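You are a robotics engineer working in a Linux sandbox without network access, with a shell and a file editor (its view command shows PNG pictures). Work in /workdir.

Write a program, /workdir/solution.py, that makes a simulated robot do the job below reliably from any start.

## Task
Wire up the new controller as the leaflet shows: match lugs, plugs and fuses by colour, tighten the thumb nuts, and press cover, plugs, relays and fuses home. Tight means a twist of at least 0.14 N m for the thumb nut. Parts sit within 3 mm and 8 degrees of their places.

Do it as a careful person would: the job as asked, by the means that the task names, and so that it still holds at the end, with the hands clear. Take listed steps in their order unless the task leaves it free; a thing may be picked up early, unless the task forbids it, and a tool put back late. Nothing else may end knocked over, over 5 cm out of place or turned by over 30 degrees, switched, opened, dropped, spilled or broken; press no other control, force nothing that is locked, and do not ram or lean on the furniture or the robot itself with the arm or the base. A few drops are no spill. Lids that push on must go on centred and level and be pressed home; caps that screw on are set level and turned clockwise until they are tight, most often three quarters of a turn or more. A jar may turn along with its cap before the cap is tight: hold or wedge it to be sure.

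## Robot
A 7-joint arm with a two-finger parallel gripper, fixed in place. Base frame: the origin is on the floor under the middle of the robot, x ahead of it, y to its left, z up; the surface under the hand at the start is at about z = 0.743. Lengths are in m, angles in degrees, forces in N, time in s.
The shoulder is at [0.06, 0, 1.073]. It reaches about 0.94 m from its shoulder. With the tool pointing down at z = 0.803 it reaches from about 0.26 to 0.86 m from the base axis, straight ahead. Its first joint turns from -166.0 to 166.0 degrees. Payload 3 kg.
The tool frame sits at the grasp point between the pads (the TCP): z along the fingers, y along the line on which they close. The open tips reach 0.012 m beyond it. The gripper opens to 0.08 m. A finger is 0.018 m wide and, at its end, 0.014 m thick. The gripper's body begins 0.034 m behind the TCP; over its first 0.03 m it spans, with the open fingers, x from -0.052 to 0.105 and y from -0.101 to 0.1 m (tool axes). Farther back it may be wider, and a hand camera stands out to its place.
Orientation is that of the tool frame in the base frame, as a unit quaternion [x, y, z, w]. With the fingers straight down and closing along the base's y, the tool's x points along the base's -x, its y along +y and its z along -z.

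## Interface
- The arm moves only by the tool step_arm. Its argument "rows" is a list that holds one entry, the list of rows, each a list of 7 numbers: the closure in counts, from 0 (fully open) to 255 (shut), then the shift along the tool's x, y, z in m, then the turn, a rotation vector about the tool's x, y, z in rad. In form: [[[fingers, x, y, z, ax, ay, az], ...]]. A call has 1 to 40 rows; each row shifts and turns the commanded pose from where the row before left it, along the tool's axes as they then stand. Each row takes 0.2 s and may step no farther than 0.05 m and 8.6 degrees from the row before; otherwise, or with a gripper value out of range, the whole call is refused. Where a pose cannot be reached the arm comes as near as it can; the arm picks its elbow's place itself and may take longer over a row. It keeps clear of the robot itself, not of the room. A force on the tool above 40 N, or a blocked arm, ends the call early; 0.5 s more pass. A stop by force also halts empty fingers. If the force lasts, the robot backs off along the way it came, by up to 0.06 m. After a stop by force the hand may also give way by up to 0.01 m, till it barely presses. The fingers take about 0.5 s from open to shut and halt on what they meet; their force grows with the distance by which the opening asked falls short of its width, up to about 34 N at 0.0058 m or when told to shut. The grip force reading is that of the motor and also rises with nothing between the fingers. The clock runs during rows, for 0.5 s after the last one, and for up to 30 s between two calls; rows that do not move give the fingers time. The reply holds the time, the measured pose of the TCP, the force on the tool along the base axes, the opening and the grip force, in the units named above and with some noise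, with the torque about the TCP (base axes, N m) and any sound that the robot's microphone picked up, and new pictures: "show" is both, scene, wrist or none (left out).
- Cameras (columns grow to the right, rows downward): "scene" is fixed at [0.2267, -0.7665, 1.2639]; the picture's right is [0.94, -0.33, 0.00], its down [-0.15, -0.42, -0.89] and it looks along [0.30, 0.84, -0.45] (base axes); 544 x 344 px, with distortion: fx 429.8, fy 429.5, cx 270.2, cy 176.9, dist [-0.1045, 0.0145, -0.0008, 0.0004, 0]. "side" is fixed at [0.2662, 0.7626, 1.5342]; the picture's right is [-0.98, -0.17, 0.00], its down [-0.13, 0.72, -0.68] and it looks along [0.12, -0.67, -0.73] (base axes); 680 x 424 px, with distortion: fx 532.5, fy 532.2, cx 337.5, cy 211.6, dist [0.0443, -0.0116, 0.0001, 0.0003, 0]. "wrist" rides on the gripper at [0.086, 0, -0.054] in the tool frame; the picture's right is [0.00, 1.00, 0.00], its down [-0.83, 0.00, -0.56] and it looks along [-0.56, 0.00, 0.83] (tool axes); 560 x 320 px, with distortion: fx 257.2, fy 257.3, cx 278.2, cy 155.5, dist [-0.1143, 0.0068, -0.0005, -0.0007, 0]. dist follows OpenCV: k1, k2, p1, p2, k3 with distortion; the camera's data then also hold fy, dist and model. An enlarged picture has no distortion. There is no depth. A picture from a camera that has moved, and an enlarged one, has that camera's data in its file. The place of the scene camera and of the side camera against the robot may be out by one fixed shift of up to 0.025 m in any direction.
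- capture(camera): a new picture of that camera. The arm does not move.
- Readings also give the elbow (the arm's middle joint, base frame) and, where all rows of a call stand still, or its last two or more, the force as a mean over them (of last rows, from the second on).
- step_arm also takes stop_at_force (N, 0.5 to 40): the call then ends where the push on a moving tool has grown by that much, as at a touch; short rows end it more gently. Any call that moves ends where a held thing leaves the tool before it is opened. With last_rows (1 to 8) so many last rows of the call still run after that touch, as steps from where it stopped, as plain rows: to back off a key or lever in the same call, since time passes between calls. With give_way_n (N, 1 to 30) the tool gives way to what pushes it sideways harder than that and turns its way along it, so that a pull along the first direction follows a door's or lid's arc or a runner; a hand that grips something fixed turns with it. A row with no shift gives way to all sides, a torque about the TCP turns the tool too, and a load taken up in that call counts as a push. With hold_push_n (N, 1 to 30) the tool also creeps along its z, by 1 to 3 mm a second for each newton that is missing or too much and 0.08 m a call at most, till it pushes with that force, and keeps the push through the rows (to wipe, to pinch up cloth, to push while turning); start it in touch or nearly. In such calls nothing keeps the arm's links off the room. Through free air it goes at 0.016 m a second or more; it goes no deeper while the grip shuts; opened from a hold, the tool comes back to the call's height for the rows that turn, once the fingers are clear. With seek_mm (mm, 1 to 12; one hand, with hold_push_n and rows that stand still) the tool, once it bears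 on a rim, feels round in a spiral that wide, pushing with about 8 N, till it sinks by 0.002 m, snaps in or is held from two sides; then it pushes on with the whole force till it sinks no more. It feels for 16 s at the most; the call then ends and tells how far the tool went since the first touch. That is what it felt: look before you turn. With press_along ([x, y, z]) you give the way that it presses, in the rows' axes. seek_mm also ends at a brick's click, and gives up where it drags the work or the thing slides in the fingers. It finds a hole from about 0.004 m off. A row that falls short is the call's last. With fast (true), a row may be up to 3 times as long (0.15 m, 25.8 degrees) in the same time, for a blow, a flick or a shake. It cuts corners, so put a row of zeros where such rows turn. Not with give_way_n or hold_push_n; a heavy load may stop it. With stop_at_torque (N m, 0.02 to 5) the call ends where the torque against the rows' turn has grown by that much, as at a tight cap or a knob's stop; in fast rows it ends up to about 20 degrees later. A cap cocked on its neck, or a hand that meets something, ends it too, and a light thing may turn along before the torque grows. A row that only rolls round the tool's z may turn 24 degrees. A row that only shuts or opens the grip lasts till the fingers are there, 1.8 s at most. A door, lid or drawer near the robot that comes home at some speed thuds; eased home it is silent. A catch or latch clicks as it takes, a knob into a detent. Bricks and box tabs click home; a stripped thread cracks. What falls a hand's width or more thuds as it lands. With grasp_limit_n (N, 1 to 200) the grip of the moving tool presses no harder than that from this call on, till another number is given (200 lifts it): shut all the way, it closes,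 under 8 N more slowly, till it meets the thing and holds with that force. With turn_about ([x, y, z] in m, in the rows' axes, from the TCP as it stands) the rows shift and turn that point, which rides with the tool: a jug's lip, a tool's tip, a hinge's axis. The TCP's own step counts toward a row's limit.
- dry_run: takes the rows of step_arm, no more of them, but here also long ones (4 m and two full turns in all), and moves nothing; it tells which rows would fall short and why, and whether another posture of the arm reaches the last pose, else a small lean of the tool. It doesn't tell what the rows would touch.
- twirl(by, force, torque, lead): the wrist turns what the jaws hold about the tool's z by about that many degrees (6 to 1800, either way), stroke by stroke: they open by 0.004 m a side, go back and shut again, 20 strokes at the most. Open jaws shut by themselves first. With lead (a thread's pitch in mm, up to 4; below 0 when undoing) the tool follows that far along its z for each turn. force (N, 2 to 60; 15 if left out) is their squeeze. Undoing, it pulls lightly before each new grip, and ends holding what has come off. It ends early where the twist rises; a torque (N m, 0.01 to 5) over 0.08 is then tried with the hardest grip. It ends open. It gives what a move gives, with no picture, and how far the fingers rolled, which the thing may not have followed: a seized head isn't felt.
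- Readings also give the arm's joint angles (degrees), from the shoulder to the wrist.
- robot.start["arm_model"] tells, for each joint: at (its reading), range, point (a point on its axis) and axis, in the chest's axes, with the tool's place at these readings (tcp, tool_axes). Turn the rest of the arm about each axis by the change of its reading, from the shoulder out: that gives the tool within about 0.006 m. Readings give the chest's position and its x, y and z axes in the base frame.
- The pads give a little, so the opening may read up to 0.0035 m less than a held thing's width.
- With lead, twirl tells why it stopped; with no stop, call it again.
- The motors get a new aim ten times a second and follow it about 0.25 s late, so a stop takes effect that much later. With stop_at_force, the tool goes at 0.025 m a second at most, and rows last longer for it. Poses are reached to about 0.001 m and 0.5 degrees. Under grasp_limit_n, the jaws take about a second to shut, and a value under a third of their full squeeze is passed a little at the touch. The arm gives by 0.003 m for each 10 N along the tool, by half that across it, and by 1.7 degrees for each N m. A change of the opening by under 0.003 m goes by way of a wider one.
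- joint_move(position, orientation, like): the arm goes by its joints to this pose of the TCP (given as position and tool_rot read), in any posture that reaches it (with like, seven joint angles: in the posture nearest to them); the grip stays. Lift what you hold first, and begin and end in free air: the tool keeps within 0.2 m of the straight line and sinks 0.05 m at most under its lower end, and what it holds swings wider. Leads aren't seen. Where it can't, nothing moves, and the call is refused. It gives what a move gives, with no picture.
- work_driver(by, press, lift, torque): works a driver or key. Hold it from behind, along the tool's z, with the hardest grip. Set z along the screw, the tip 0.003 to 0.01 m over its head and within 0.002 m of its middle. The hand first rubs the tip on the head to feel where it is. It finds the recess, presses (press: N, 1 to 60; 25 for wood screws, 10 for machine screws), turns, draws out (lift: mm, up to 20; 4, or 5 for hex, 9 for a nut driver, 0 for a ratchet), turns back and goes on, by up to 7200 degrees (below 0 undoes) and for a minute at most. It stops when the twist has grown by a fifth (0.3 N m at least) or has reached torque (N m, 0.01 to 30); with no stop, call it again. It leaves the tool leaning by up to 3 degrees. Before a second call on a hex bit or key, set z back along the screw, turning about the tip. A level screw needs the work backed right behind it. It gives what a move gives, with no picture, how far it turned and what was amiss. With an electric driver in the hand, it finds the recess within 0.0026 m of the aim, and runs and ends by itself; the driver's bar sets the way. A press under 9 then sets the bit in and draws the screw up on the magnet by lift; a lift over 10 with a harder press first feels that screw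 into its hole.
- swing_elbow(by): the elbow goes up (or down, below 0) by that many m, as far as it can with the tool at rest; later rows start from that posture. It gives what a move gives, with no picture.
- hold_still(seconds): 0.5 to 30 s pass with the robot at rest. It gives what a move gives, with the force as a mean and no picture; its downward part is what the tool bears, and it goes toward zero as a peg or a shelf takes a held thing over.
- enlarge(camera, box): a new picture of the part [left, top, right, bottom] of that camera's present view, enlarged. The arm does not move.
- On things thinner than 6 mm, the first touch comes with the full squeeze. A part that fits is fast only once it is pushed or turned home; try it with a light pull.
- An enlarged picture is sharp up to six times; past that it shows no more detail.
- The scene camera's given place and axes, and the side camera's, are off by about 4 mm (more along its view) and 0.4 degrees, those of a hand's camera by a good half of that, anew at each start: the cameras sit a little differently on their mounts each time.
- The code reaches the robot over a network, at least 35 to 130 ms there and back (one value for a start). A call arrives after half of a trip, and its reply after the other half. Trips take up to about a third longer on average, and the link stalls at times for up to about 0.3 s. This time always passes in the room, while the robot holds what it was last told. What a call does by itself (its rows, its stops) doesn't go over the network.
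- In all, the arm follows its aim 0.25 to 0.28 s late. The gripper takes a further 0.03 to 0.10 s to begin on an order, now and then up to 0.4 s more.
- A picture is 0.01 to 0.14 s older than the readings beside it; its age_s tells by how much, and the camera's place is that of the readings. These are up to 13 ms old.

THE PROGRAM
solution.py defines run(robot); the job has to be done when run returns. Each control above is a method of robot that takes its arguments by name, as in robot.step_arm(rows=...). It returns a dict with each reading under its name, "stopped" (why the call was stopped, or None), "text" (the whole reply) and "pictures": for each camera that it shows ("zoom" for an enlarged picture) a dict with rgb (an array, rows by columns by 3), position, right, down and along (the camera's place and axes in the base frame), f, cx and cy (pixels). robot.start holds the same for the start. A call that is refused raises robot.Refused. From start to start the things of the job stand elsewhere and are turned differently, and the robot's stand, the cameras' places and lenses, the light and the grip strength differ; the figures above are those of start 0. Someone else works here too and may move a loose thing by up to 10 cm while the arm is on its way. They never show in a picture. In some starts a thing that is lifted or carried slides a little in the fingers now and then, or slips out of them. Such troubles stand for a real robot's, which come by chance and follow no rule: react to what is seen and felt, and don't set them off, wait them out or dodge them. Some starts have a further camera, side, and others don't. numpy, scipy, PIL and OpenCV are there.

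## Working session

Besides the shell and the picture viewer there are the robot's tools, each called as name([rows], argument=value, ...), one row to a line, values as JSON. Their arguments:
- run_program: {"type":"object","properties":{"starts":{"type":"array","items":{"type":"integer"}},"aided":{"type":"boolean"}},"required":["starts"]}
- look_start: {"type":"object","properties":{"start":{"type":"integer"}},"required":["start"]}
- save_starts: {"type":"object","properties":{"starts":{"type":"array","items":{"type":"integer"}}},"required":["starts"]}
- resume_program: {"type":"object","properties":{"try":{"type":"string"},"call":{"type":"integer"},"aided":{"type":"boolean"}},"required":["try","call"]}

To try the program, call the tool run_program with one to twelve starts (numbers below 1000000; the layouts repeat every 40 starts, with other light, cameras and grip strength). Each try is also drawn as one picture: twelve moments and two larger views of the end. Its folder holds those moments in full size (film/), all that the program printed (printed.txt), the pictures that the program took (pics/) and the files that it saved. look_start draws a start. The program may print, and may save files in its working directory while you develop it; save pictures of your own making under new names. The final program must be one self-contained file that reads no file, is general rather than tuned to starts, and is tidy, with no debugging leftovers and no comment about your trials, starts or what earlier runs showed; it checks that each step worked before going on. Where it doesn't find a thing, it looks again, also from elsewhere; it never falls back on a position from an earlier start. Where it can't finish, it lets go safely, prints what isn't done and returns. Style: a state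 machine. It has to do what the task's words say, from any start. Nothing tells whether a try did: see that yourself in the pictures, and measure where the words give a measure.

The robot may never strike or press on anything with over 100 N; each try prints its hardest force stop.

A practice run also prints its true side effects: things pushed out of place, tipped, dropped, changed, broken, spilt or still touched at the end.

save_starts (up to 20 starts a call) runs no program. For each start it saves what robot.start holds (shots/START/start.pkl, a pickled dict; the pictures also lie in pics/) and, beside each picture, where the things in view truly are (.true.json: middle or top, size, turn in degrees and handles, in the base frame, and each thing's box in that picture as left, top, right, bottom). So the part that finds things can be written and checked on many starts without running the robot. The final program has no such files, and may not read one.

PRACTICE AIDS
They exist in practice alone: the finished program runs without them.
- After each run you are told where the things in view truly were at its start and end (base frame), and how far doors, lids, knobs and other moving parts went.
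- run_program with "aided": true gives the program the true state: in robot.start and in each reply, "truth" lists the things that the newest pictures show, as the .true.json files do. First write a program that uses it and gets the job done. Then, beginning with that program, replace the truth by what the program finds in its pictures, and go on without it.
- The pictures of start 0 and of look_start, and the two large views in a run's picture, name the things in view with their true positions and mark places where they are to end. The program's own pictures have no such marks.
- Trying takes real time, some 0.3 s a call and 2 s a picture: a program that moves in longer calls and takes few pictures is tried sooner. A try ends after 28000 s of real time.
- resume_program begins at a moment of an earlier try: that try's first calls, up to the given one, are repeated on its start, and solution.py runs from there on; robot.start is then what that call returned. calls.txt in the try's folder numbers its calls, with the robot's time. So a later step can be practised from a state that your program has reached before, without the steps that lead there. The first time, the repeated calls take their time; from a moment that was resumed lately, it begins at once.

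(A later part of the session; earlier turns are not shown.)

```bash
cd /workdir; ls; wc -l src/*.py; cat src/30_arm.py
```

```text
__pycache__
dev
ex
pics
runs
shots
solution.py
src
start0
    16 src/00_head.py
   196 src/10_geom.py
    83 src/15_model.py
    37 src/16_parts.py
   177 src/20_view.py
    88 src/25_colour.py
   163 src/27_search.py
   296 src/30_arm.py
    78 src/40_site.py
   123 src/42_terrain.py
   159 src/45_plan.py
   573 src/50_kinds.py
   352 src/60_job.py
  2341 total
# --------------------------------------------------------------------------- the arm

class Setback(Exception):
    """A step did not work out; the state machine decides what follows."""


def hand_pose(position, yaw, lean=0.0):
    """Fingers down, the camera on the side opposite to the heading `yaw`; a lean lifts the camera."""
    return shift(position) @ turn(Z, yaw) @ turn(Y, lean) @ DOWN


def lifted(pose, by):
    return shift(0, 0, by) @ pose


def at_least(pose, height):
    return lifted(pose, max(0.0, height - pose[2, 3]))


def trespass(pose):
    """How far the hand, at a pose in the base frame, reaches into the room that the robot keeps around itself."""
    points = apply(pose, BODY_POINTS)
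    return float(np.minimum(185 - points[:, 0], 190 - np.abs(points[:, 1])).max())


class Linkage:
    """The arm's joints, to tell beforehand how comfortably a pose is reached."""

    def __init__(self, start):
        model = start["arm_model"]
        axes, tool = np.array(start["chest axes"]), np.array(model["tool_axes"])
        chest = frame(1000 * np.array(start["chest position"]), axes[0], axes[2])
        self.points = apply(chest, 1000 * np.array(model["point"]))
        self.axes = unit(np.array(model["axis"]) @ chest[:3, :3].T)
        self.tool = chest @ frame(1000 * np.array(model["tcp"]), tool[0], tool[2])
        self.rest, self.limits = np.array(model["at"]), np.array(model["range"], float)
        self.limits[3, 1] += 20  # Close to its base, the arm swings its elbow out instead of folding further.

    def forward(self, joints):
        turns = Rotation.from_rotvec(self.axes * np.radians(joints - self.rest)[:, None]).as_matrix()
        rotation, offset, points, axes = np.eye(3), np.zeros(3), [], []
        for point, axis, step in zip(self.points, self.axes, turns):
            points.append(rotation @ point + offset)
            axes.append(rotation @ axis)
            rotation = rotation @ step
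            offset = points[-1] - rotation @ point
        tip = rotation @ self.tool[:3, 3] + offset
        return tip, rotation @ self.tool[:3, :3], np.hstack([np.cross(axes, tip - points) / 300, axes]).T

    def margin(self, pose, roll):
        """Degrees left to the nearest joint limit at this pose in the base frame; below 0 if out of reach."""
        joints = np.array([heading(pose[:3, 3]), 25.0, 0.0, 115.0, 0.0, 45.0, -roll])
        for _ in range(25):
            tip, rotation, slope = self.forward(joints)
            room = np.minimum(joints - self.limits[:, 0], self.limits[:, 1] - joints)
            error = np.r_[(pose[:3, 3] - tip) / 300, Rotation.from_matrix(pose[:3, :3] @ rotation.T).as_rotvec()]
            if norm(error) < 0.002:
                return float(min(*room, joints[3] - 24, 80 - abs(joints[4]), 60 - abs(joints[2]), 5 - trespass(pose) / 2))
            freedom = np.array([1, 1, 0.3, 1, 1, np.clip(room[5] / 30, 0.1, 1), 1])
            slope = slope * freedom
            step = np.degrees(freedom * (slope.T @ np.linalg.solve(slope @ slope.T + 1e-3 * np.eye(6), error)))
            joints += step * min(1.0, 20 / np.abs(step).max())
        return -90.0


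class Arm:
    """Moves the hand and takes its pictures, in the board frame."""

    TRAVEL_HEIGHT = 95.0
    ROW_UNITS = np.repeat([0.001, np.pi / 180], 3)

    def __init__(self, robot):
        self.robot = robot
        self.mount = Mount()
        self.linkage = Linkage(robot.start)
        self.reply = robot.start
        self.opening = 80.0
        self.scenery, self.pops, self.has_snapped = [], [], False
        self.base_aim = self.base_pose
        self.lens = robot.start["pictures"]["wrist"]
        self.camera_offsets = [self.camera_offset(View(self.lens, self.mount))]

    # ---- readings

    @property
    def base_pose(self):
        pose = shift(1000 * np.array(self.reply["position"]))
        pose[:3, :3] = Rotation.from_quat(self.reply["tool_rot"]).as_matrix()
        return pose

    @property
    def pose(self):
        return self.mount.to_work @ self.base_pose

    @property
    def aim(self):
        return self.mount.to_work @ self.base_aim

    @property
    def width(self):
        return 1000 * self.reply["width"]

    @property
    def force(self):
        return self.mount.to_work[:3, :3] @ self.reply.get("mean force", self.reply["wrist_force"])

    @property
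    def spare_roll(self):
        """By how much the joints let the hand turn anticlockwise from here."""
        return -self.reply.get("joints allow a turn about the tool's z of", (360, -360))[1]

    def bearing(self, point):
        """The heading from the robot to the point."""
        return heading(np.asarray(point)[:2] - self.mount.to_work[:2, 3])

    def attitude(self, pose):
        """The pose's lean, as a rotation vector, and its yaw, counted the way that the wrist can go."""
        lean = unit(np.cross(-Z, pose[:3, 2])) * angle_between(-Z, pose[:3, 2])
        middle = self.bearing(pose[:3, 3]) - self.linkage.limits[6].mean()
        return lean, middle + wrap(heading(-(turn(lean, -1) @ pose)[:3, 0]) - middle)

    def margin(self, pose):
        roll = self.attitude(pose)[1] - self.bearing(pose[:3, 3])
        return self.linkage.margin(inverse(self.mount.to_work) @ pose, roll)

    def clear_of_robot(self, pose):
        outward = apply(turn(Z, self.bearing(pose[:3, 3])), X)
        return shift(1.3 * max(0.0, trespass(inverse(self.mount.to_work) @ pose)) * outward) @ pose

    # ---- moves

    def take_reply(self, reply, aim=None):
        self.reply = reply
        self.base_aim = self.base_pose if aim is None or reply["stopped"] else inverse(self.mount.to_work) @ aim
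        for sound in re.findall("snap|pop", str(reply.get("heard"))):
            self.has_snapped = sound == "snap"
            self.pops += [self.pose[:3, 3]] * (sound == "pop")
        return reply["stopped"]

    def follow(self, *poses, step=48.0, sweep=8.4, opening=None, **options):
        """Goes through the poses in straight lines. Gives the reason if the robot stopped early."""
        if opening is not None:
            self.opening = float(np.clip(opening, 0, 80))
        closure = round(255 * (1 - self.opening / 80))
        path, rows = [self.aim], []
        for begin, end in zip((self.aim, *poses), poses):
            distance, angle = gap(begin, end)
            count = int(np.ceil(max(distance / step, angle / sweep, 1)))
            for i in range(count):
                change = untwist(inverse(path[-1]) @ blend(begin, end, (i + 1) / count))
                row = np.round(change * self.ROW_UNITS, 4)
                rows.append([closure, *row.tolist()])
                path.append(path[-1] @ twist(row / self.ROW_UNITS))
        drifts = "hold_push_n" in options or "give_way_n" in options
        for first in range(0, len(rows), 40):
            part = rows[first:first + 40]
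            if self.take_reply(self.robot.step_arm(rows=[part], **options), None if drifts else path[first + len(part)]):
                break
        return self.reply["stopped"]

    def move(self, *poses, **options):
        stopped = self.follow(*poses, **options)
        if stopped:
            raise Setback(stopped)

    def stay(self, rows=1, **options):
        return self.follow(*[self.aim] * rows, **options)

    def touch(self, target, force, step=2.5):
        """Goes slowly towards the target. Tells whether it met something on the way."""
        return bool(self.follow(target, step=step, stop_at_force=force))

    def grasp(self):
        """Shuts the fingers softly, so that they meet the thing without a jolt, and then ever harder."""
        for limit in (7, 16, 200):
            self.stay(opening=0, grasp_limit_n=limit)

    def let_go(self, slack, rise=30):
        self.stay(opening=self.width + slack)
        self.move(lifted(self.aim, rise), step=10)

    def travel(self, target, height=TRAVEL_HEIGHT, **options):
        """Goes up, across and down to the target, turning the wrist the way that its range allows."""
        begin, end = at_least(self.aim, height), at_least(target, height)
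        (lean0, yaw0), (lean1, yaw1) = self.attitude(begin), self.attitude(end)
        count = int(np.ceil(max(gap(begin, end)[0] / (0.98 * options.get("step", 48.0)), 1,
                                np.hypot(yaw1 - yaw0, norm(lean1 - lean0)) / (0.9 * options.get("sweep", 8.4)))))
        way = [placed(turn(lean0 + s * (lean1 - lean0), 1) @ hand_pose(0 * Z, yaw0 + s * (yaw1 - yaw0)),
                      begin[:3, 3] + s * (end[:3, 3] - begin[:3, 3])) for s in np.arange(1, count + 1) / count]
        way[:-1] = map(self.clear_of_robot, way[:-1])
        rise = [begin] if gap(self.aim, begin)[0] > 1 else []
        sink = [target] if gap(end, target)[0] > 0.01 else []
        self.move(*rise, *way, *sink, target, **options)
        if not self.is_at(target):
            self.base_aim = self.base_pose
            self.move(target, target)
        if not self.is_at(target):
            self.base_aim = self.base_pose
            raise Setback("the arm fell short of its goal")

    def is_at(self, target):
        distance, angle = gap(self.pose, target)
        return distance < 5 and angle < 2.5

    def unwind(self, point):
        """Turns the shoulder back, high over the bench, if it has flipped into the posture with less room."""
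        joints = np.array([heading(apply(inverse(self.mount.to_work), point)), 0.0, 0.0, 135.0, 0.0, 45.0, 0.0])
        tip, rotation, _ = self.linkage.forward(joints)
        for _ in range(2):
            if abs(self.reply["joint angles"][2]) < 80:
                return
            self.travel(lifted(self.mount.to_work @ frame(tip, rotation[:, 0], rotation[:, 2]), -30))
            with contextlib.suppress(self.robot.Refused):
                self.take_reply(self.robot.joint_move(position=(tip / 1000).tolist(), like=joints.tolist(),
                                                      orientation=Rotation.from_matrix(rotation).as_quat().tolist()))

    def settle(self, target, step=8):
        """Goes to the target, then takes out most of what is left between it and the measured pose."""
        self.move(target, step=step)
        for _ in range(2):
            distance, angle = gap(self.pose, target)
            if distance < 0.9 and angle < 0.8:
                return
            self.base_aim = blend(self.base_aim, self.base_pose, 0.9 if distance > 2 else 0.6)
            self.move(target)

    def press(self, direction, force, **options):
        self.stay(8, hold_push_n=force, press_along=np.round(direction @ self.aim[:3, :3], 4).tolist(), **options)

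    def seek(self, direction, force):
        """Presses along the direction, feeling round for the way in."""
        self.press(direction, force, seek_mm=3)

    def is_held_back(self, direction):
        """Eases off and pulls very lightly along the direction. Tells whether what the fingers hold resists."""
        begin, push, way = self.pose, self.force @ direction, 0.0
        for _ in range(14):
            self.follow(*[shift((0.4 + 0.14 * max(push, 0)) * direction) @ self.aim] * 4)
            push, way = self.force @ direction, (self.pose - begin)[:3, 3] @ direction
            if push < -2.5 or way > 1.5:
                break
        self.base_aim = self.base_pose
        return push < -2.5 and way < 1.5

    def roll_to(self, yaw, **options):
        """Turns the hand quickly about its own axis. Gives the reason if the robot stopped early."""
        by = self.attitude(self.aim)[1] - yaw
        steps = np.linspace(0, by, int(abs(by) / 23.5) + 2)[1:]
        return self.follow(*[self.aim @ turn(Z, angle) for angle in steps], sweep=23.9, **options)

    # ---- pictures

    def camera_offset(self, view):
        """How far the hand's place by the picture's data lies from its place by the last reading."""
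        return (view.given @ inverse(CAMERA) - self.base_pose)[:3, 3]

    def viewpoint(self, point, yaw, lean, distance):
        """The hand's pose from which the camera sees the point, clear of the fingers."""
        pose = hand_pose(0 * Z, yaw, lean)
        return placed(pose, point - apply(pose @ CAMERA, distance * unit([0, -0.15, 1])))

    def outlook(self, point, yaw, lean, distance):
        """The viewpoint within reach, and clear of the leaflet's stand, that is most like the one asked for."""
        turned = wrap(self.bearing(point) - yaw)
        for less, share in sorted(itertools.product((0, 13, 26, 40, 55, -15, -30), (0, 0.3, 0.6, 1)),
                                  key=lambda change: abs(change[0]) + 45 * change[1]):
            pose = self.viewpoint(point, yaw + share * turned, lean - less, distance)
            if LEAFLET.depth(pose[:3, 3] + circle(110, 35, 8)).min() > 0 and self.margin(at_least(pose, self.TRAVEL_HEIGHT)) > 3:
                return pose
        raise Setback("no view of the place is within reach")

    def look(self, point, field, exact=True):
        """An enlarged picture, about `field` wide at the point. An exact one is taken with the arm at rest."""
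        local = apply(inverse(self.pose @ CAMERA), point)
        flat = local[:2] / max(local[2], 1.0)
        k1 = 0.0 if self.lens.get("dist") is None else self.lens["dist"][0]
        middle = self.lens["f"] * flat * (1 + k1 * min(flat @ flat, 1.5)) + (self.lens["cx"], self.lens["cy"])
        size = np.array(self.lens["rgb"].shape[1::-1])
        half = size / 2 * np.clip(self.lens["f"] * field / norm(local) / size[0], 1 / 6, 1)
        middle = np.clip(middle, half, size - half)
        cut = np.rint(np.r_[middle - half, middle + half]).astype(int).tolist()
        restless = False
        for _ in range(3):
            if exact and restless:
                self.stay()
            picture = self.robot.enlarge(camera="wrist", box=cut)["pictures"]["zoom"]
            view = View(picture, self.mount, hand_shapes(self.pose, self.width) + self.scenery)
            offset = self.camera_offset(view)
            usual = np.median(self.camera_offsets, axis=0)
            self.camera_offsets.append(offset)
            restless = norm(offset - usual) > 0.6
            if not (exact and restless):
                break
        view.given[:3, 3] -= usual if restless else (usual + offset) / 2
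        view.hand = self.pose
        return view
```

```bash
cd /workdir; cat src/45_plan.py src/60_job.py
```

```text
# --------------------------------------------------------------------------- choosing a grip

# hand: the hand's pose; held: where the part will sit in the hand; doubt: by how much more its width may be off.
Grip = collections.namedtuple("Grip", "cost hand held width doubt opening final")
# turned: by how much the hand should turn on the way so that a wire uncoils, or None.
Goal = collections.namedtuple("Goal", "cost pose turned is_seat")
Route = collections.namedtuple("Route", "cost grip goal")


def lean_of(hands):
    return np.degrees(np.arccos(np.clip(-hands[..., 2, 2], -1, 1)))


class Hold:
    """The grips on one portion of a part that close along one axis: at some angles about it, with the pads at some points.

    A hold that is not final serves only to bring the part to a place where it is easier to take.
    """

    def __init__(self, portion, axis, angles, pads, cost=0.0, final=True, width=None):
        self.points = grid(*[np.linspace(*span(extent), 9) for extent in portion])
        extent = np.ptp(self.points, axis=0)
        self.width = width or float(extent @ np.abs(axis))
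        self.area = extent.prod() / (extent @ np.abs(axis))
        ways = [apply(turn(axis, angle), Y if axis[2] else -Z) for angle in angles]
        self.hands = np.array([frame(pad, np.cross(axis, way), way) @ shift(0, 0, -3) for way in ways for pad in pads])
        self.cost, self.final = cost, final


def both_ways(portion, axis, *details, **options):
    return [Hold(portion, side * axis, *details, **options) for side in (-1, 1)]


class Planner:
    """Finds a grip that is clear of everything and within reach, where the part lies and where it is to go."""

    LEAST_PAD_AREA = 28.0
    DETOUR = 8.0
    DRAG = 32.0

    def __init__(self, arm, terrain, part):
        self.arm, self.terrain, self.part = arm, terrain, part
        self.near, self.wide = terrain.relief(1), terrain.relief(3)
        self.known = {}

    def best_route(self, pose, aside):
        """Straight to the part's seat if that goes well; else, or if it is only in the way, to a stopover.

        Where room is short the fingers may close askew and, as a last resort, feel their way down among loose things.
        """
        routes, stopovers = [], None
        level, sloping = [(None, 0)], [(roll, 0) for roll in (0, -14, 14)]
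        skewed = list(itertools.product((None, -14, 14), (-45, -30, -15, 15, 30, 45)))
        for slants, bold in ((level, False), (sloping, False), (skewed, False), (sloping + skewed, True)):
            if bold:
                if routes or not self.part.setbacks:
                    break
                self.near = cv2.dilate(self.terrain.fixed, disc(3))
            grips = self.grips(pose, slants)
            if not aside:
                routes += self.to_seat(grips, self.part.coil)
            if grips and not any(route.cost < 4 + self.DETOUR for route in routes):
                stopovers = stopovers or self.part.stopovers(self, pose, aside)
                routes += self.route(grips, stopovers, 53)
            if any(route.cost < 12 + self.DETOUR for route in routes):
                break
        return min(routes, key=lambda route: route.cost, default=None)

    def to_seat(self, grips, turned=None):
        return self.route([grip for grip in grips if grip.final], [Goal(0.0, self.part.seat, turned, True)], self.part.most_lean)

    def strain(self, hand):
        """A cost that grows as the hand's pose brings a joint near its limit; infinite if it is out of reach."""
        key = tuple(np.rint(hand[:3] * (20, 20, 20, 0.1)).ravel())
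            margin = min(self.arm.margin(hand), self.arm.margin(lifted(hand, 50)) + 2)
            self.known[key] = max(0.0, 20 - margin) / 8 if margin > 3 else np.inf

    def grips(self, pose, slants=((None, 0),)):
        """All ways to take the part at this pose. A slant is the closing line's slope (None: about level) and its skew."""
        return [grip for twin, hold, slant in itertools.product(self.part.symmetries, self.part.holds, slants)
                for grip in self.grips_of_hold(pose @ twin, hold, *slant)]

    def grips_of_hold(self, pose, hold, roll, skew):
        across = (pose @ hold.hands[0])[:3, 1]
        slope = 90 - angle_between(across, Z)
        askew = slope - (np.clip(slope, -self.part.most_roll, self.part.most_roll) if roll is None else roll)
        aligned = placed(turn(Z, skew) @ turn(unit(np.cross(across, Z)), -askew) @ pose, pose[:3, 3])
        hands = aligned @ hold.hands
        hands = hands[lean_of(hands) < 53]
        if abs(askew) > 36 or not len(hands):
            return []
        body = apply(pose, hold.points)
        spanned, off_centre = np.full(len(hands), max(hold.width, np.ptp(body @ hands[0, :3, 1]))), np.zeros(len(hands))
        if skew:
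            local = (np.vstack([body[::4], apply(pose, self.part.shape.points[::3])]) - hands[:, None, :3, 3]) @ hands[:, :3, :3]
            between = (np.abs(local[..., 0]) < 10.3) & (local[..., 2] < 13)
            left, right = (np.max(side * local[..., 1], axis=1, where=between, initial=0) for side in (-1, 1))
            spanned, off_centre = left + right, (right - left) / 2
        hands[:, :3, 3] += off_centre[:, None] * hands[:, :3, 1]
        hands[:, 2, 3] += np.maximum(0, self.terrain.intrusion(self.near, hands, spanned + 3) + 0.9)
        crowding = np.clip(self.terrain.intrusion(self.wide, hands, spanned + 9), 0, 10)
        slack = 4 + sum(2.5 * (self.terrain.intrusion(self.near, hands, spanned + more) < 0) for more in (8, 12))
        local = (body - hands[:, None, :3, 3]) @ hands[:, :3, :3]
        area = hold.area * (ramp(np.abs(local[..., 0]), 10.3, 7.3) * ramp(np.abs(local[..., 2] - 3), 10.2, 8.2)).mean(axis=1)
        cost = hold.cost + 250 / (area + 1) + 0.3 * crowding + 0.15 * abs(askew) + 0.1 * abs(skew) + 0.03 * lean_of(hands)
        cost += self.part.pinch_cost(hands)
        for failed in self.part.failed_grips:
            cost += 4 * (np.abs(hands - failed)[:, :3] * (3, 3, 3, 0.15) < 1).all(axis=(1, 2))
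        final = hold.final and not skew and (abs(askew) < 26 or self.part.tumbles)
        return [Grip(cost[i], hands[i], shift(0, off_centre[i], 0) @ inverse(hands[i]) @ aligned, hold.width,
                     0.3 * np.hypot(askew, skew), spanned[i] + slack[i], final)
                for i in np.flatnonzero(area > self.LEAST_PAD_AREA)]

    def route(self, grips, goals, most_lean):
        """The best pair of grip and goal, as a list of one route or none."""
        options = []
        holds = np.array([inverse(grip.held) for grip in grips]).reshape(-1, 4, 4)
        openings = np.array([grip.width + 4 for grip in grips])
        for goal in goals:
            hands = goal.pose @ holds
            index = np.flatnonzero((lean_of(hands) < most_lean) & (np.abs(hands[:, 2, 1]) < self.part.most_slope))
            index = index[self.terrain.intrusion(self.terrain.fixed, hands[index], openings[index]) < (-0.5 if goal.is_seat else 2.5)]
            crowding = np.clip(self.terrain.intrusion(self.wide, hands[index], openings[index]) + 2, 0, 12)
            for i, cost in zip(index, goal.cost + 0.3 * crowding + 2 * lean_of(hands[index]) / most_lean):
                if goal.turned is not None:
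                    cost += 14 * (abs(self.arm.attitude(hands[i])[1] - self.arm.attitude(grips[i].hand)[1] - goal.turned) > 150)
                options.append(Route(grips[i].cost + cost, grips[i], goal))
        best = Route(np.inf, None, None)
        for cost, grip, goal in sorted(options, key=lambda route: route.cost):
            if cost >= best.cost:
                break
            cost += self.strain(grip.hand) + self.strain(goal.pose @ inverse(grip.held))
            if cost < best.cost:
                best = Route(cost, grip, goal)
        return [best] if best.grip else []

    def way_out(self, pose):
        """The level direction in which the part is most easily drawn towards open ground."""
        terrain, room = self.terrain, self.terrain.room(6)

        def hindrance(way):
            swept = apply(pose, self.part.shape.points[::4]) + np.linspace(4 * way, self.DRAG * way, 8)[:, None]
            blocked = terrain.read(terrain.fixed, swept) > swept[..., 2] + 1.5
            return 1000 * blocked.mean() - min(40, terrain.read(room, swept[-1].mean(axis=0))) + CHANCE.uniform(0, 5)

        return min(circle(1, 0, 16), key=hindrance)

    def touch_point(self, pose, way):
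        """The hand's pose with the shut fingertips on top of the part, from which they can draw it that way, or None."""
        corners = apply(pose, self.part.blob.corners)
        top = np.r_[corners[:, :2].mean(axis=0), corners[:, 2].max()]
        offsets = sorted(grid(range(-9, 10, 3), range(-9, 10, 3), [12.2]), key=lambda offset: norm(offset + 3 * way))
        hands = np.array([hand_pose(top + offset, yaw) for offset in offsets for yaw in range(0, 360, 15)])
        relief = cv2.dilate(self.terrain.fixed, disc(7))
        for by in np.linspace(0, self.DRAG, 5):
            hands = hands[self.terrain.intrusion(relief, shift(by * way) @ hands, 1) < -0.5]
        return next((hand for hand in hands if self.strain(hand) < 1.5), None)
# --------------------------------------------------------------------------- the job

BENCH_TILES = [(x, y) for x in (-30, 130, 280) for y in (-260, -30, 200, 430)]


class Job:
    """The state machine. Each state is a method that does one step and gives the next state."""

    MOST_SETBACKS = 10
    MOST_MOVES = 5

    def __init__(self, robot):
        self.arm = Arm(robot)
        self.terrain = Terrain()
        self.board_guesses = rough_board_poses(self.arm)
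        lugs = [Lug(colour) for colour in STUDS]
        nuts = [Nut(lug, lugs[::-1] if lug is lugs[0] else [lug]) for lug in lugs]
        self.pressed_in = ([Cover()] + [Plug(colour) for colour in PLUG_SOCKETS]
                           + [Relay(n) for n in range(len(RELAY_SOCKETS))] + [Fuse(colour) for colour in FUSE_HOLDERS])
        self.parts = lugs + nuts + self.pressed_in
        self.part = self.pose = self.wide = self.grip = self.goal = self.held = self.failed_state = None
        self.candidates, self.views, self.awkward_spots = iter(()), [], []
        self.aside, self.tries_in_hand = False, 0

    # ---- states

    def find_board(self):
        for rough, share in self.board_guesses:
            if share > 0.6 and locate_board(self.arm, rough):
                return self.next_part
        print("The board is nowhere to be seen.")
        return self.finish

    def next_part(self):
        """Takes the first part in the leaflet's order that is not in its seat, or may have been knocked loose."""
        for part in self.pressed_in:
            if part.done and any(part.shape.depth(apply(inverse(part.seat), [spot])) < 55 for spot in self.arm.pops):
                part.done, part.is_fast, part.was_put_in = False, False, True
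        self.arm.pops.clear()
        part = next((part for part in self.parts if not part.done), None)
        if part is None:
            return self.final_check
        if part.setbacks > self.MOST_SETBACKS:
            return self.finish
        self.turn_to(part)
        return self.check if part.was_put_in else self.review

    def review(self):
        """Makes sure that the parts which this one covers are still in place."""
        part = self.part
        if not self.all_home(part.relies_on):
            return self.next_part
        self.turn_to(part)
        return self.search

    def search(self):
        """Looks closely at each thing that may be the part, until one is."""
        for rough, self.wide in self.candidates:
            self.pose, self.views = self.part.identify(self.arm, self.terrain, rough, self.wide)
            if self.pose is not None:
                self.part.last_seen = self.pose[:3, 3]
                self.terrain.survey([self.wide, *self.views], self.part.shape, self.pose)
                on_top = [other for other in self.movable_parts() if self.part.lies_under(other, self.pose, self.wide, self.terrain)]
                return self.set_aside(on_top[-1]) if on_top else self.plan
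        raise Setback("it is nowhere to be seen")

    def plan(self):
        """Chooses a grip and a goal. A kinked wire is first drawn out straight."""
        part, planner = self.part, Planner(self.arm, self.terrain, self.part)
        if part.misses >= 2 + part.tumbles:
            return self.drag
        route = part.is_kinked and part.times_moved < 2 and planner.best_route(self.pose, True)
        route = route or planner.best_route(self.pose, self.aside)
        if route and (route.goal.is_seat or part.times_moved < self.MOST_MOVES + part.setbacks):
            _, self.grip, self.goal = route
            return self.approach
        self.awkward_spots.append(self.pose[:3, 3])
        neighbour = None if self.aside else self.neighbour()
        return self.drag if neighbour is None else self.set_aside(neighbour)

    def drag(self):
        """Where no grip has room: presses the fingertips on the part and draws it towards open ground."""
        arm, planner = self.arm, Planner(self.arm, self.terrain, self.part)
        way, self.part.misses = planner.way_out(self.pose), 0
        hand = planner.touch_point(self.pose, way)
        if hand is not None:
            arm.travel(lifted(hand, 12), opening=1)
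            arm.touch(lifted(hand, -6), 4)
            arm.follow(shift(planner.DRAG * way) @ arm.aim, step=3, hold_push_n=7)
            self.part.last_seen = self.pose[:3, 3] + planner.DRAG * way
        raise Setback("there was no room to grip it")

    def approach(self):
        """Brings the open fingers over the part and looks at it once more."""
        arm, part = self.arm, self.part
        if not isinstance(part, Nut):
            arm.unwind(self.pose[:3, 3])
        arm.travel(lifted(self.grip.hand, 50), opening=self.grip.opening)
        view = arm.look(part.middle(self.pose), part.field)
        if view.sees(apply(self.pose, part.blob.points)).mean() < 0.5:
            return self.pick_up
        pose, quality = fit(part.shape, self.pose, [view], (1.5, 1.5, 1, 2, 2, 3), FAR_REACHES)
        if quality < 0.45:
            raise Setback("it is no longer where it was seen")
        self.views.append(view)
        pose, _ = fit(part.shape, pose, self.views, part.slack, (1.4, 0.9, 0.6, 0.45))
        (distance, angle), moved, self.pose = gap(pose, self.pose), (pose - self.pose)[:3, 3], pose
        if (distance > 3 or angle > 6) and len(self.views) < 5:
            return self.plan
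        self.grip = self.grip._replace(hand=shift(moved) @ self.grip.hand)
        return self.pick_up

    def pick_up(self):
        arm, part, grip = self.arm, self.part, self.grip
        part.failed_grips.append(grip.hand)
        part.misses += not part.is_engaged(self.pose)
        if not any(self.reach_down(grip.hand @ shift(0, nudge, 0)) for nudge in (0, 1.6, -1.6)):
            self.awkward_spots.append(self.pose[:3, 3])
            raise Setback("the fingers meet something beside it")
        arm.grasp()
        self.held, self.tries_in_hand = inverse(arm.pose) @ grip.hand @ grip.held, 0
        self.held[1, 3] = grip.held[1, 3]
        self.check_width()
        if self.goal.is_seat and part.is_engaged(self.pose):
            self.held = min((self.held @ twin for twin in part.symmetries), key=lambda held: gap(arm.pose @ held, part.seat)[1])
            return self.put_in
        if part.tumbles and part.misses > 1 and all(gap(nest, self.pose)[0] > 6 for nest in part.nests):
            self.work_loose()
        way = part.way_from_under(self.loose_parts(), self.pose, self.wide, self.terrain)
        if way is not None:
            arm.touch(shift(28 * way + 2 * Z) @ arm.aim, 5, step=5)
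        arm.move(lifted(arm.aim, 10), lifted(arm.aim, np.clip(part.carrying_height - arm.aim[2, 3], 15, 30)), step=12)
        self.check_width()
        part.misses = 0
        return self.carry

    def carry(self):
        arm, part, goal = self.arm, self.part, self.goal
        over = lifted(part.entry(goal.pose), 8 + part.way_in[0]) if goal.is_seat else lifted(goal.pose, 22)
        arm.travel(self.hand_for(over), height=max(part.carrying_height, 75 * self.aside), step=20, **part.caution)
        self.check_width()
        self.held = part.pose_in_hand(arm, self.held)
        if goal.is_seat and not self.has_room(goal.pose @ inverse(self.held)):
            print(f"{part.name}: it has slid in the fingers")
            part.setbacks += 1
            return self.put_back
        return self.put_in if goal.is_seat else self.set_down

    def put_back(self):
        self.goal = Goal(0.0, self.part.refuge(self.terrain, self.grip.hand @ self.grip.held), None, False)
        self.part.was_put_in = self.part.is_engaged(self.goal.pose)
        return self.carry

    def put_in(self):
        self.part.was_put_in, self.part.is_fast = True, False
        self.part.last_seen = self.part.lost_at = self.part.seat[:3, 3]
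        self.part.install(self.arm, self.held)
        self.held = None
        self.arm.pops.clear()
        return self.check

    def set_down(self):
        self.part.ease(self.arm, self.held)
        hand = self.hand_for(self.goal.pose)
        self.arm.settle(lifted(hand, 14))
        self.arm.touch(lifted(hand, -1), 4)
        self.held, self.part.last_seen = None, self.goal.pose[:3, 3]
        self.part.times_moved += 1
        self.arm.let_go(8)
        return self.next_part

    def check(self):
        """Looks whether the part sits in its seat. If it is only near that, it is taken again from there."""
        part = self.part
        part.was_put_in = False
        if self.looks_home():
            part.done = True
            return self.next_part
        if self.pose is None:
            raise Setback("it is not seen at its seat")
        print(f"{part.name}: it is not home yet")
        part.setbacks += 1
        part.last_seen, part.was_put_in = self.pose[:3, 3], part.is_engaged(self.pose)
        self.terrain.survey(self.views, part.shape, self.pose)
        return self.plan if part.setbacks <= self.MOST_SETBACKS else self.finish

    def recover(self):
        """After a setback: tries the seat once more, then puts the part back, then lets go of it where it is."""
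        arm, part = self.arm, self.part
        if part is None:
            return self.find_board
        part.setbacks += 1
        if self.failed_state == self.recover:
            return self.next_part
        if self.held is not None:
            self.tries_in_hand += 1
            if self.holds_part() and self.failed_state == self.put_in:
                arm.move(shift(part.way_in) @ arm.pose, step=5)
                return self.put_back if self.tries_in_hand > 1 else self.carry
            if self.holds_part() and isinstance(part, Wired):
                arm.move(shift(30 * unit((OUTLET - arm.pose[:3, 3]) * (1, 1, 0))) @ arm.pose, step=10)
            part.last_seen = part.lost_at = arm.pose[:3, 3]
            part.was_put_in = part.was_put_in or norm((arm.pose - part.seat)[:2, 3]) < 30
            self.held = None
        self.let_go_safely()
        return self.next_part

    def final_check(self):
        return self.finish if self.all_home(self.pressed_in[::-1]) else self.next_part

    def finish(self):
        with contextlib.suppress(Setback, self.arm.robot.Refused):
            if self.part:
                self.let_go_safely()
                self.arm.travel(hand_pose((80, 0, 220), 0))
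        left = [part.name for part in self.parts if not part.done]
        print("Not done: " + ", ".join(left) + "." if left else "The controller is wired up.")
        return None

    # ---- helpers

    def turn_to(self, part, aside=False):
        """Makes this the part that the states work on. `aside`: it is only to be moved out of the way."""
        self.part, self.aside, self.candidates = part, aside, self.look_around(part)
        installed = [other for other in self.parts if other.done and other is not part]
        self.terrain.furnish(installed, part.lost_at)
        self.arm.scenery = [(BOARD, np.eye(4)), (TRAY, np.eye(4))] + [(p.shape, p.seat) for p in installed if not isinstance(p, Lug)]

    def set_aside(self, other):
        print(f"{self.part.name}: the {other.name} is in the way")
        other.times_in_the_way += 1
        self.turn_to(other, aside=True)
        return self.search

    def loose_parts(self):
        return [other for other in self.parts if other is not self.part and not other.done]

    def movable_parts(self):
        return [other for other in self.loose_parts() if other.stances and other.times_in_the_way < 2]

    def neighbour(self):
        """Another loose part that lies close enough to this one to hinder the fingers, or None."""
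        for other in self.movable_parts():
            for pose, score in sightings(other, self.wide, self.terrain):
                apart = self.part.shape.depth(apply(inverse(self.pose), [other.middle(pose)]))[0]
                if score > 0.5 and 3 < apart < 35:
                    other.last_seen = pose[:3, 3]
                    return other
        return None

    def look_around(self, part):
        """Rough poses of things that may be the part, each with its view: first where it is likeliest, then everywhere."""
        def appeal(sighting):
            spot, score = sighting[0][:3, 3], sighting[1]
            if self.aside and part.last_seen is not None:
                return score - norm(spot - part.last_seen) / 200
            return score - 0.2 * sum(norm((spot - awkward)[:2]) < 12 for awkward in self.awkward_spots[-2:])

        likely = part.likely_spots()
        for spots, yaw, lean in ((likely, 0, part.survey_lean), (likely, 70, 10), (BENCH_TILES, 0, part.survey_lean)):
            for spot in spots:
                point = np.array([*spot, 5.0])
                try:
                    self.arm.travel(self.arm.outlook(point, yaw, lean, 320))
                except Setback:
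                    continue
                view = self.arm.look(point, 420, exact=False)
                least = 0.33 if part.setbacks and spots is likely else 0.42
                found = [sighting for sighting in sightings(part, view, self.terrain)[:4] if sighting[1] > least]
                for pose, _ in sorted(found, key=appeal, reverse=True):
                    yield pose, view

    def looks_home(self):
        """Whether the part is seen in its seat, from one side or from another."""
        sights = []
        for yaw in self.part.check_yaws:
            pose, view = self.part.look_at_seat(self.arm, yaw)
            if pose is not None and self.part.is_home(pose):
                return True
            sights.append((pose, view))
        self.pose = next((pose for pose, _ in sights if pose is not None), None)
        self.wide, self.views = view, [view for _, view in sights]
        return False

    def all_home(self, parts):
        """Looks at installed parts again. One that has left its seat is to be done anew."""
        for part in parts:
            self.turn_to(part)
            if not self.looks_home():
                part.done, part.was_put_in = False, True
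                part.setbacks += 1
                return False
        return True

    def reach_down(self, hand):
        """Lowers the open fingers around the part. Tells whether they got there."""
        arm = self.arm
        clear = self.part.depth_below_top(self.grip) + 4
        if arm.pose[2, 3] < hand[2, 3] + clear:
            arm.move(at_least(arm.aim, hand[2, 3] + clear), step=8)
        arm.settle(lifted(hand, clear), step=12)
        if not arm.touch(hand, 7):
            return arm.is_at(hand)
        short = arm.pose[2, 3] - hand[2, 3]
        arm.move(lifted(arm.aim, 0.6))
        return short < 3 and arm.is_at(hand)

    def work_loose(self):
        """Rocks a part that may be wedged from side to side, while drawing it towards open ground."""
        arm, way = self.arm, Planner(self.arm, self.terrain, self.part).way_out(self.pose)
        begin, pivot = arm.pose, shift(arm.pose[:3, 3] - 60 * way)
        for count, rock in enumerate((7, -7, 9, -9, 0), 1):
            rocked = pivot @ turn(Z, rock) @ inverse(pivot) @ begin
            arm.follow(shift(count * (1.5 * way + 0.7 * Z)) @ rocked, step=2, sweep=4, stop_at_force=36)

    def holds_part(self):
        doubt = 0 if self.goal.is_seat else self.grip.doubt
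        least = max(2, self.grip.width - 3.6 - doubt * self.part.tumbles)
        return self.arm.opening == 0 and least < self.arm.width < self.grip.width + 1.6 + doubt

    def has_room(self, hand):
        return self.terrain.intrusion(self.terrain.fixed, hand[None], self.arm.width)[0] < 3 and self.arm.margin(hand) > 0

    def hand_for(self, pose):
        """The hand's pose that brings the held part to this pose or, if there is no room for that, at least to its place."""
        exact, planned = pose @ inverse(self.held), pose @ inverse(self.grip.held)
        return exact if self.has_room(exact) else shift((pose - planned @ self.held)[:3, 3]) @ planned

    def check_width(self):
        if not self.holds_part():
            raise Setback("the fingers do not hold it as planned")

    def let_go_safely(self):
        """Lowers whatever is between the fingers until it bears on something, opens them and draws back."""
        arm = self.arm
        if arm.opening == 0 and arm.width > 2:
            room = -self.terrain.intrusion(self.terrain.ground, arm.pose[None], arm.width)[0]
            arm.touch(lifted(arm.pose, 1 - room), 4, step=5)
        arm.let_go(8 if arm.opening < 20 else 0)
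        arm.move(at_least(arm.aim, 62), step=10)
        arm.stay(4, opening=60)


def run(robot):
    job = Job(robot)
    state = job.find_board
    while state:
        try:
            state = state()
        except (Setback, robot.Refused) as trouble:
            print(f"{job.part.name if job.part else 'board'}: {trouble}")
            job.failed_state, state = state, job.recover
```

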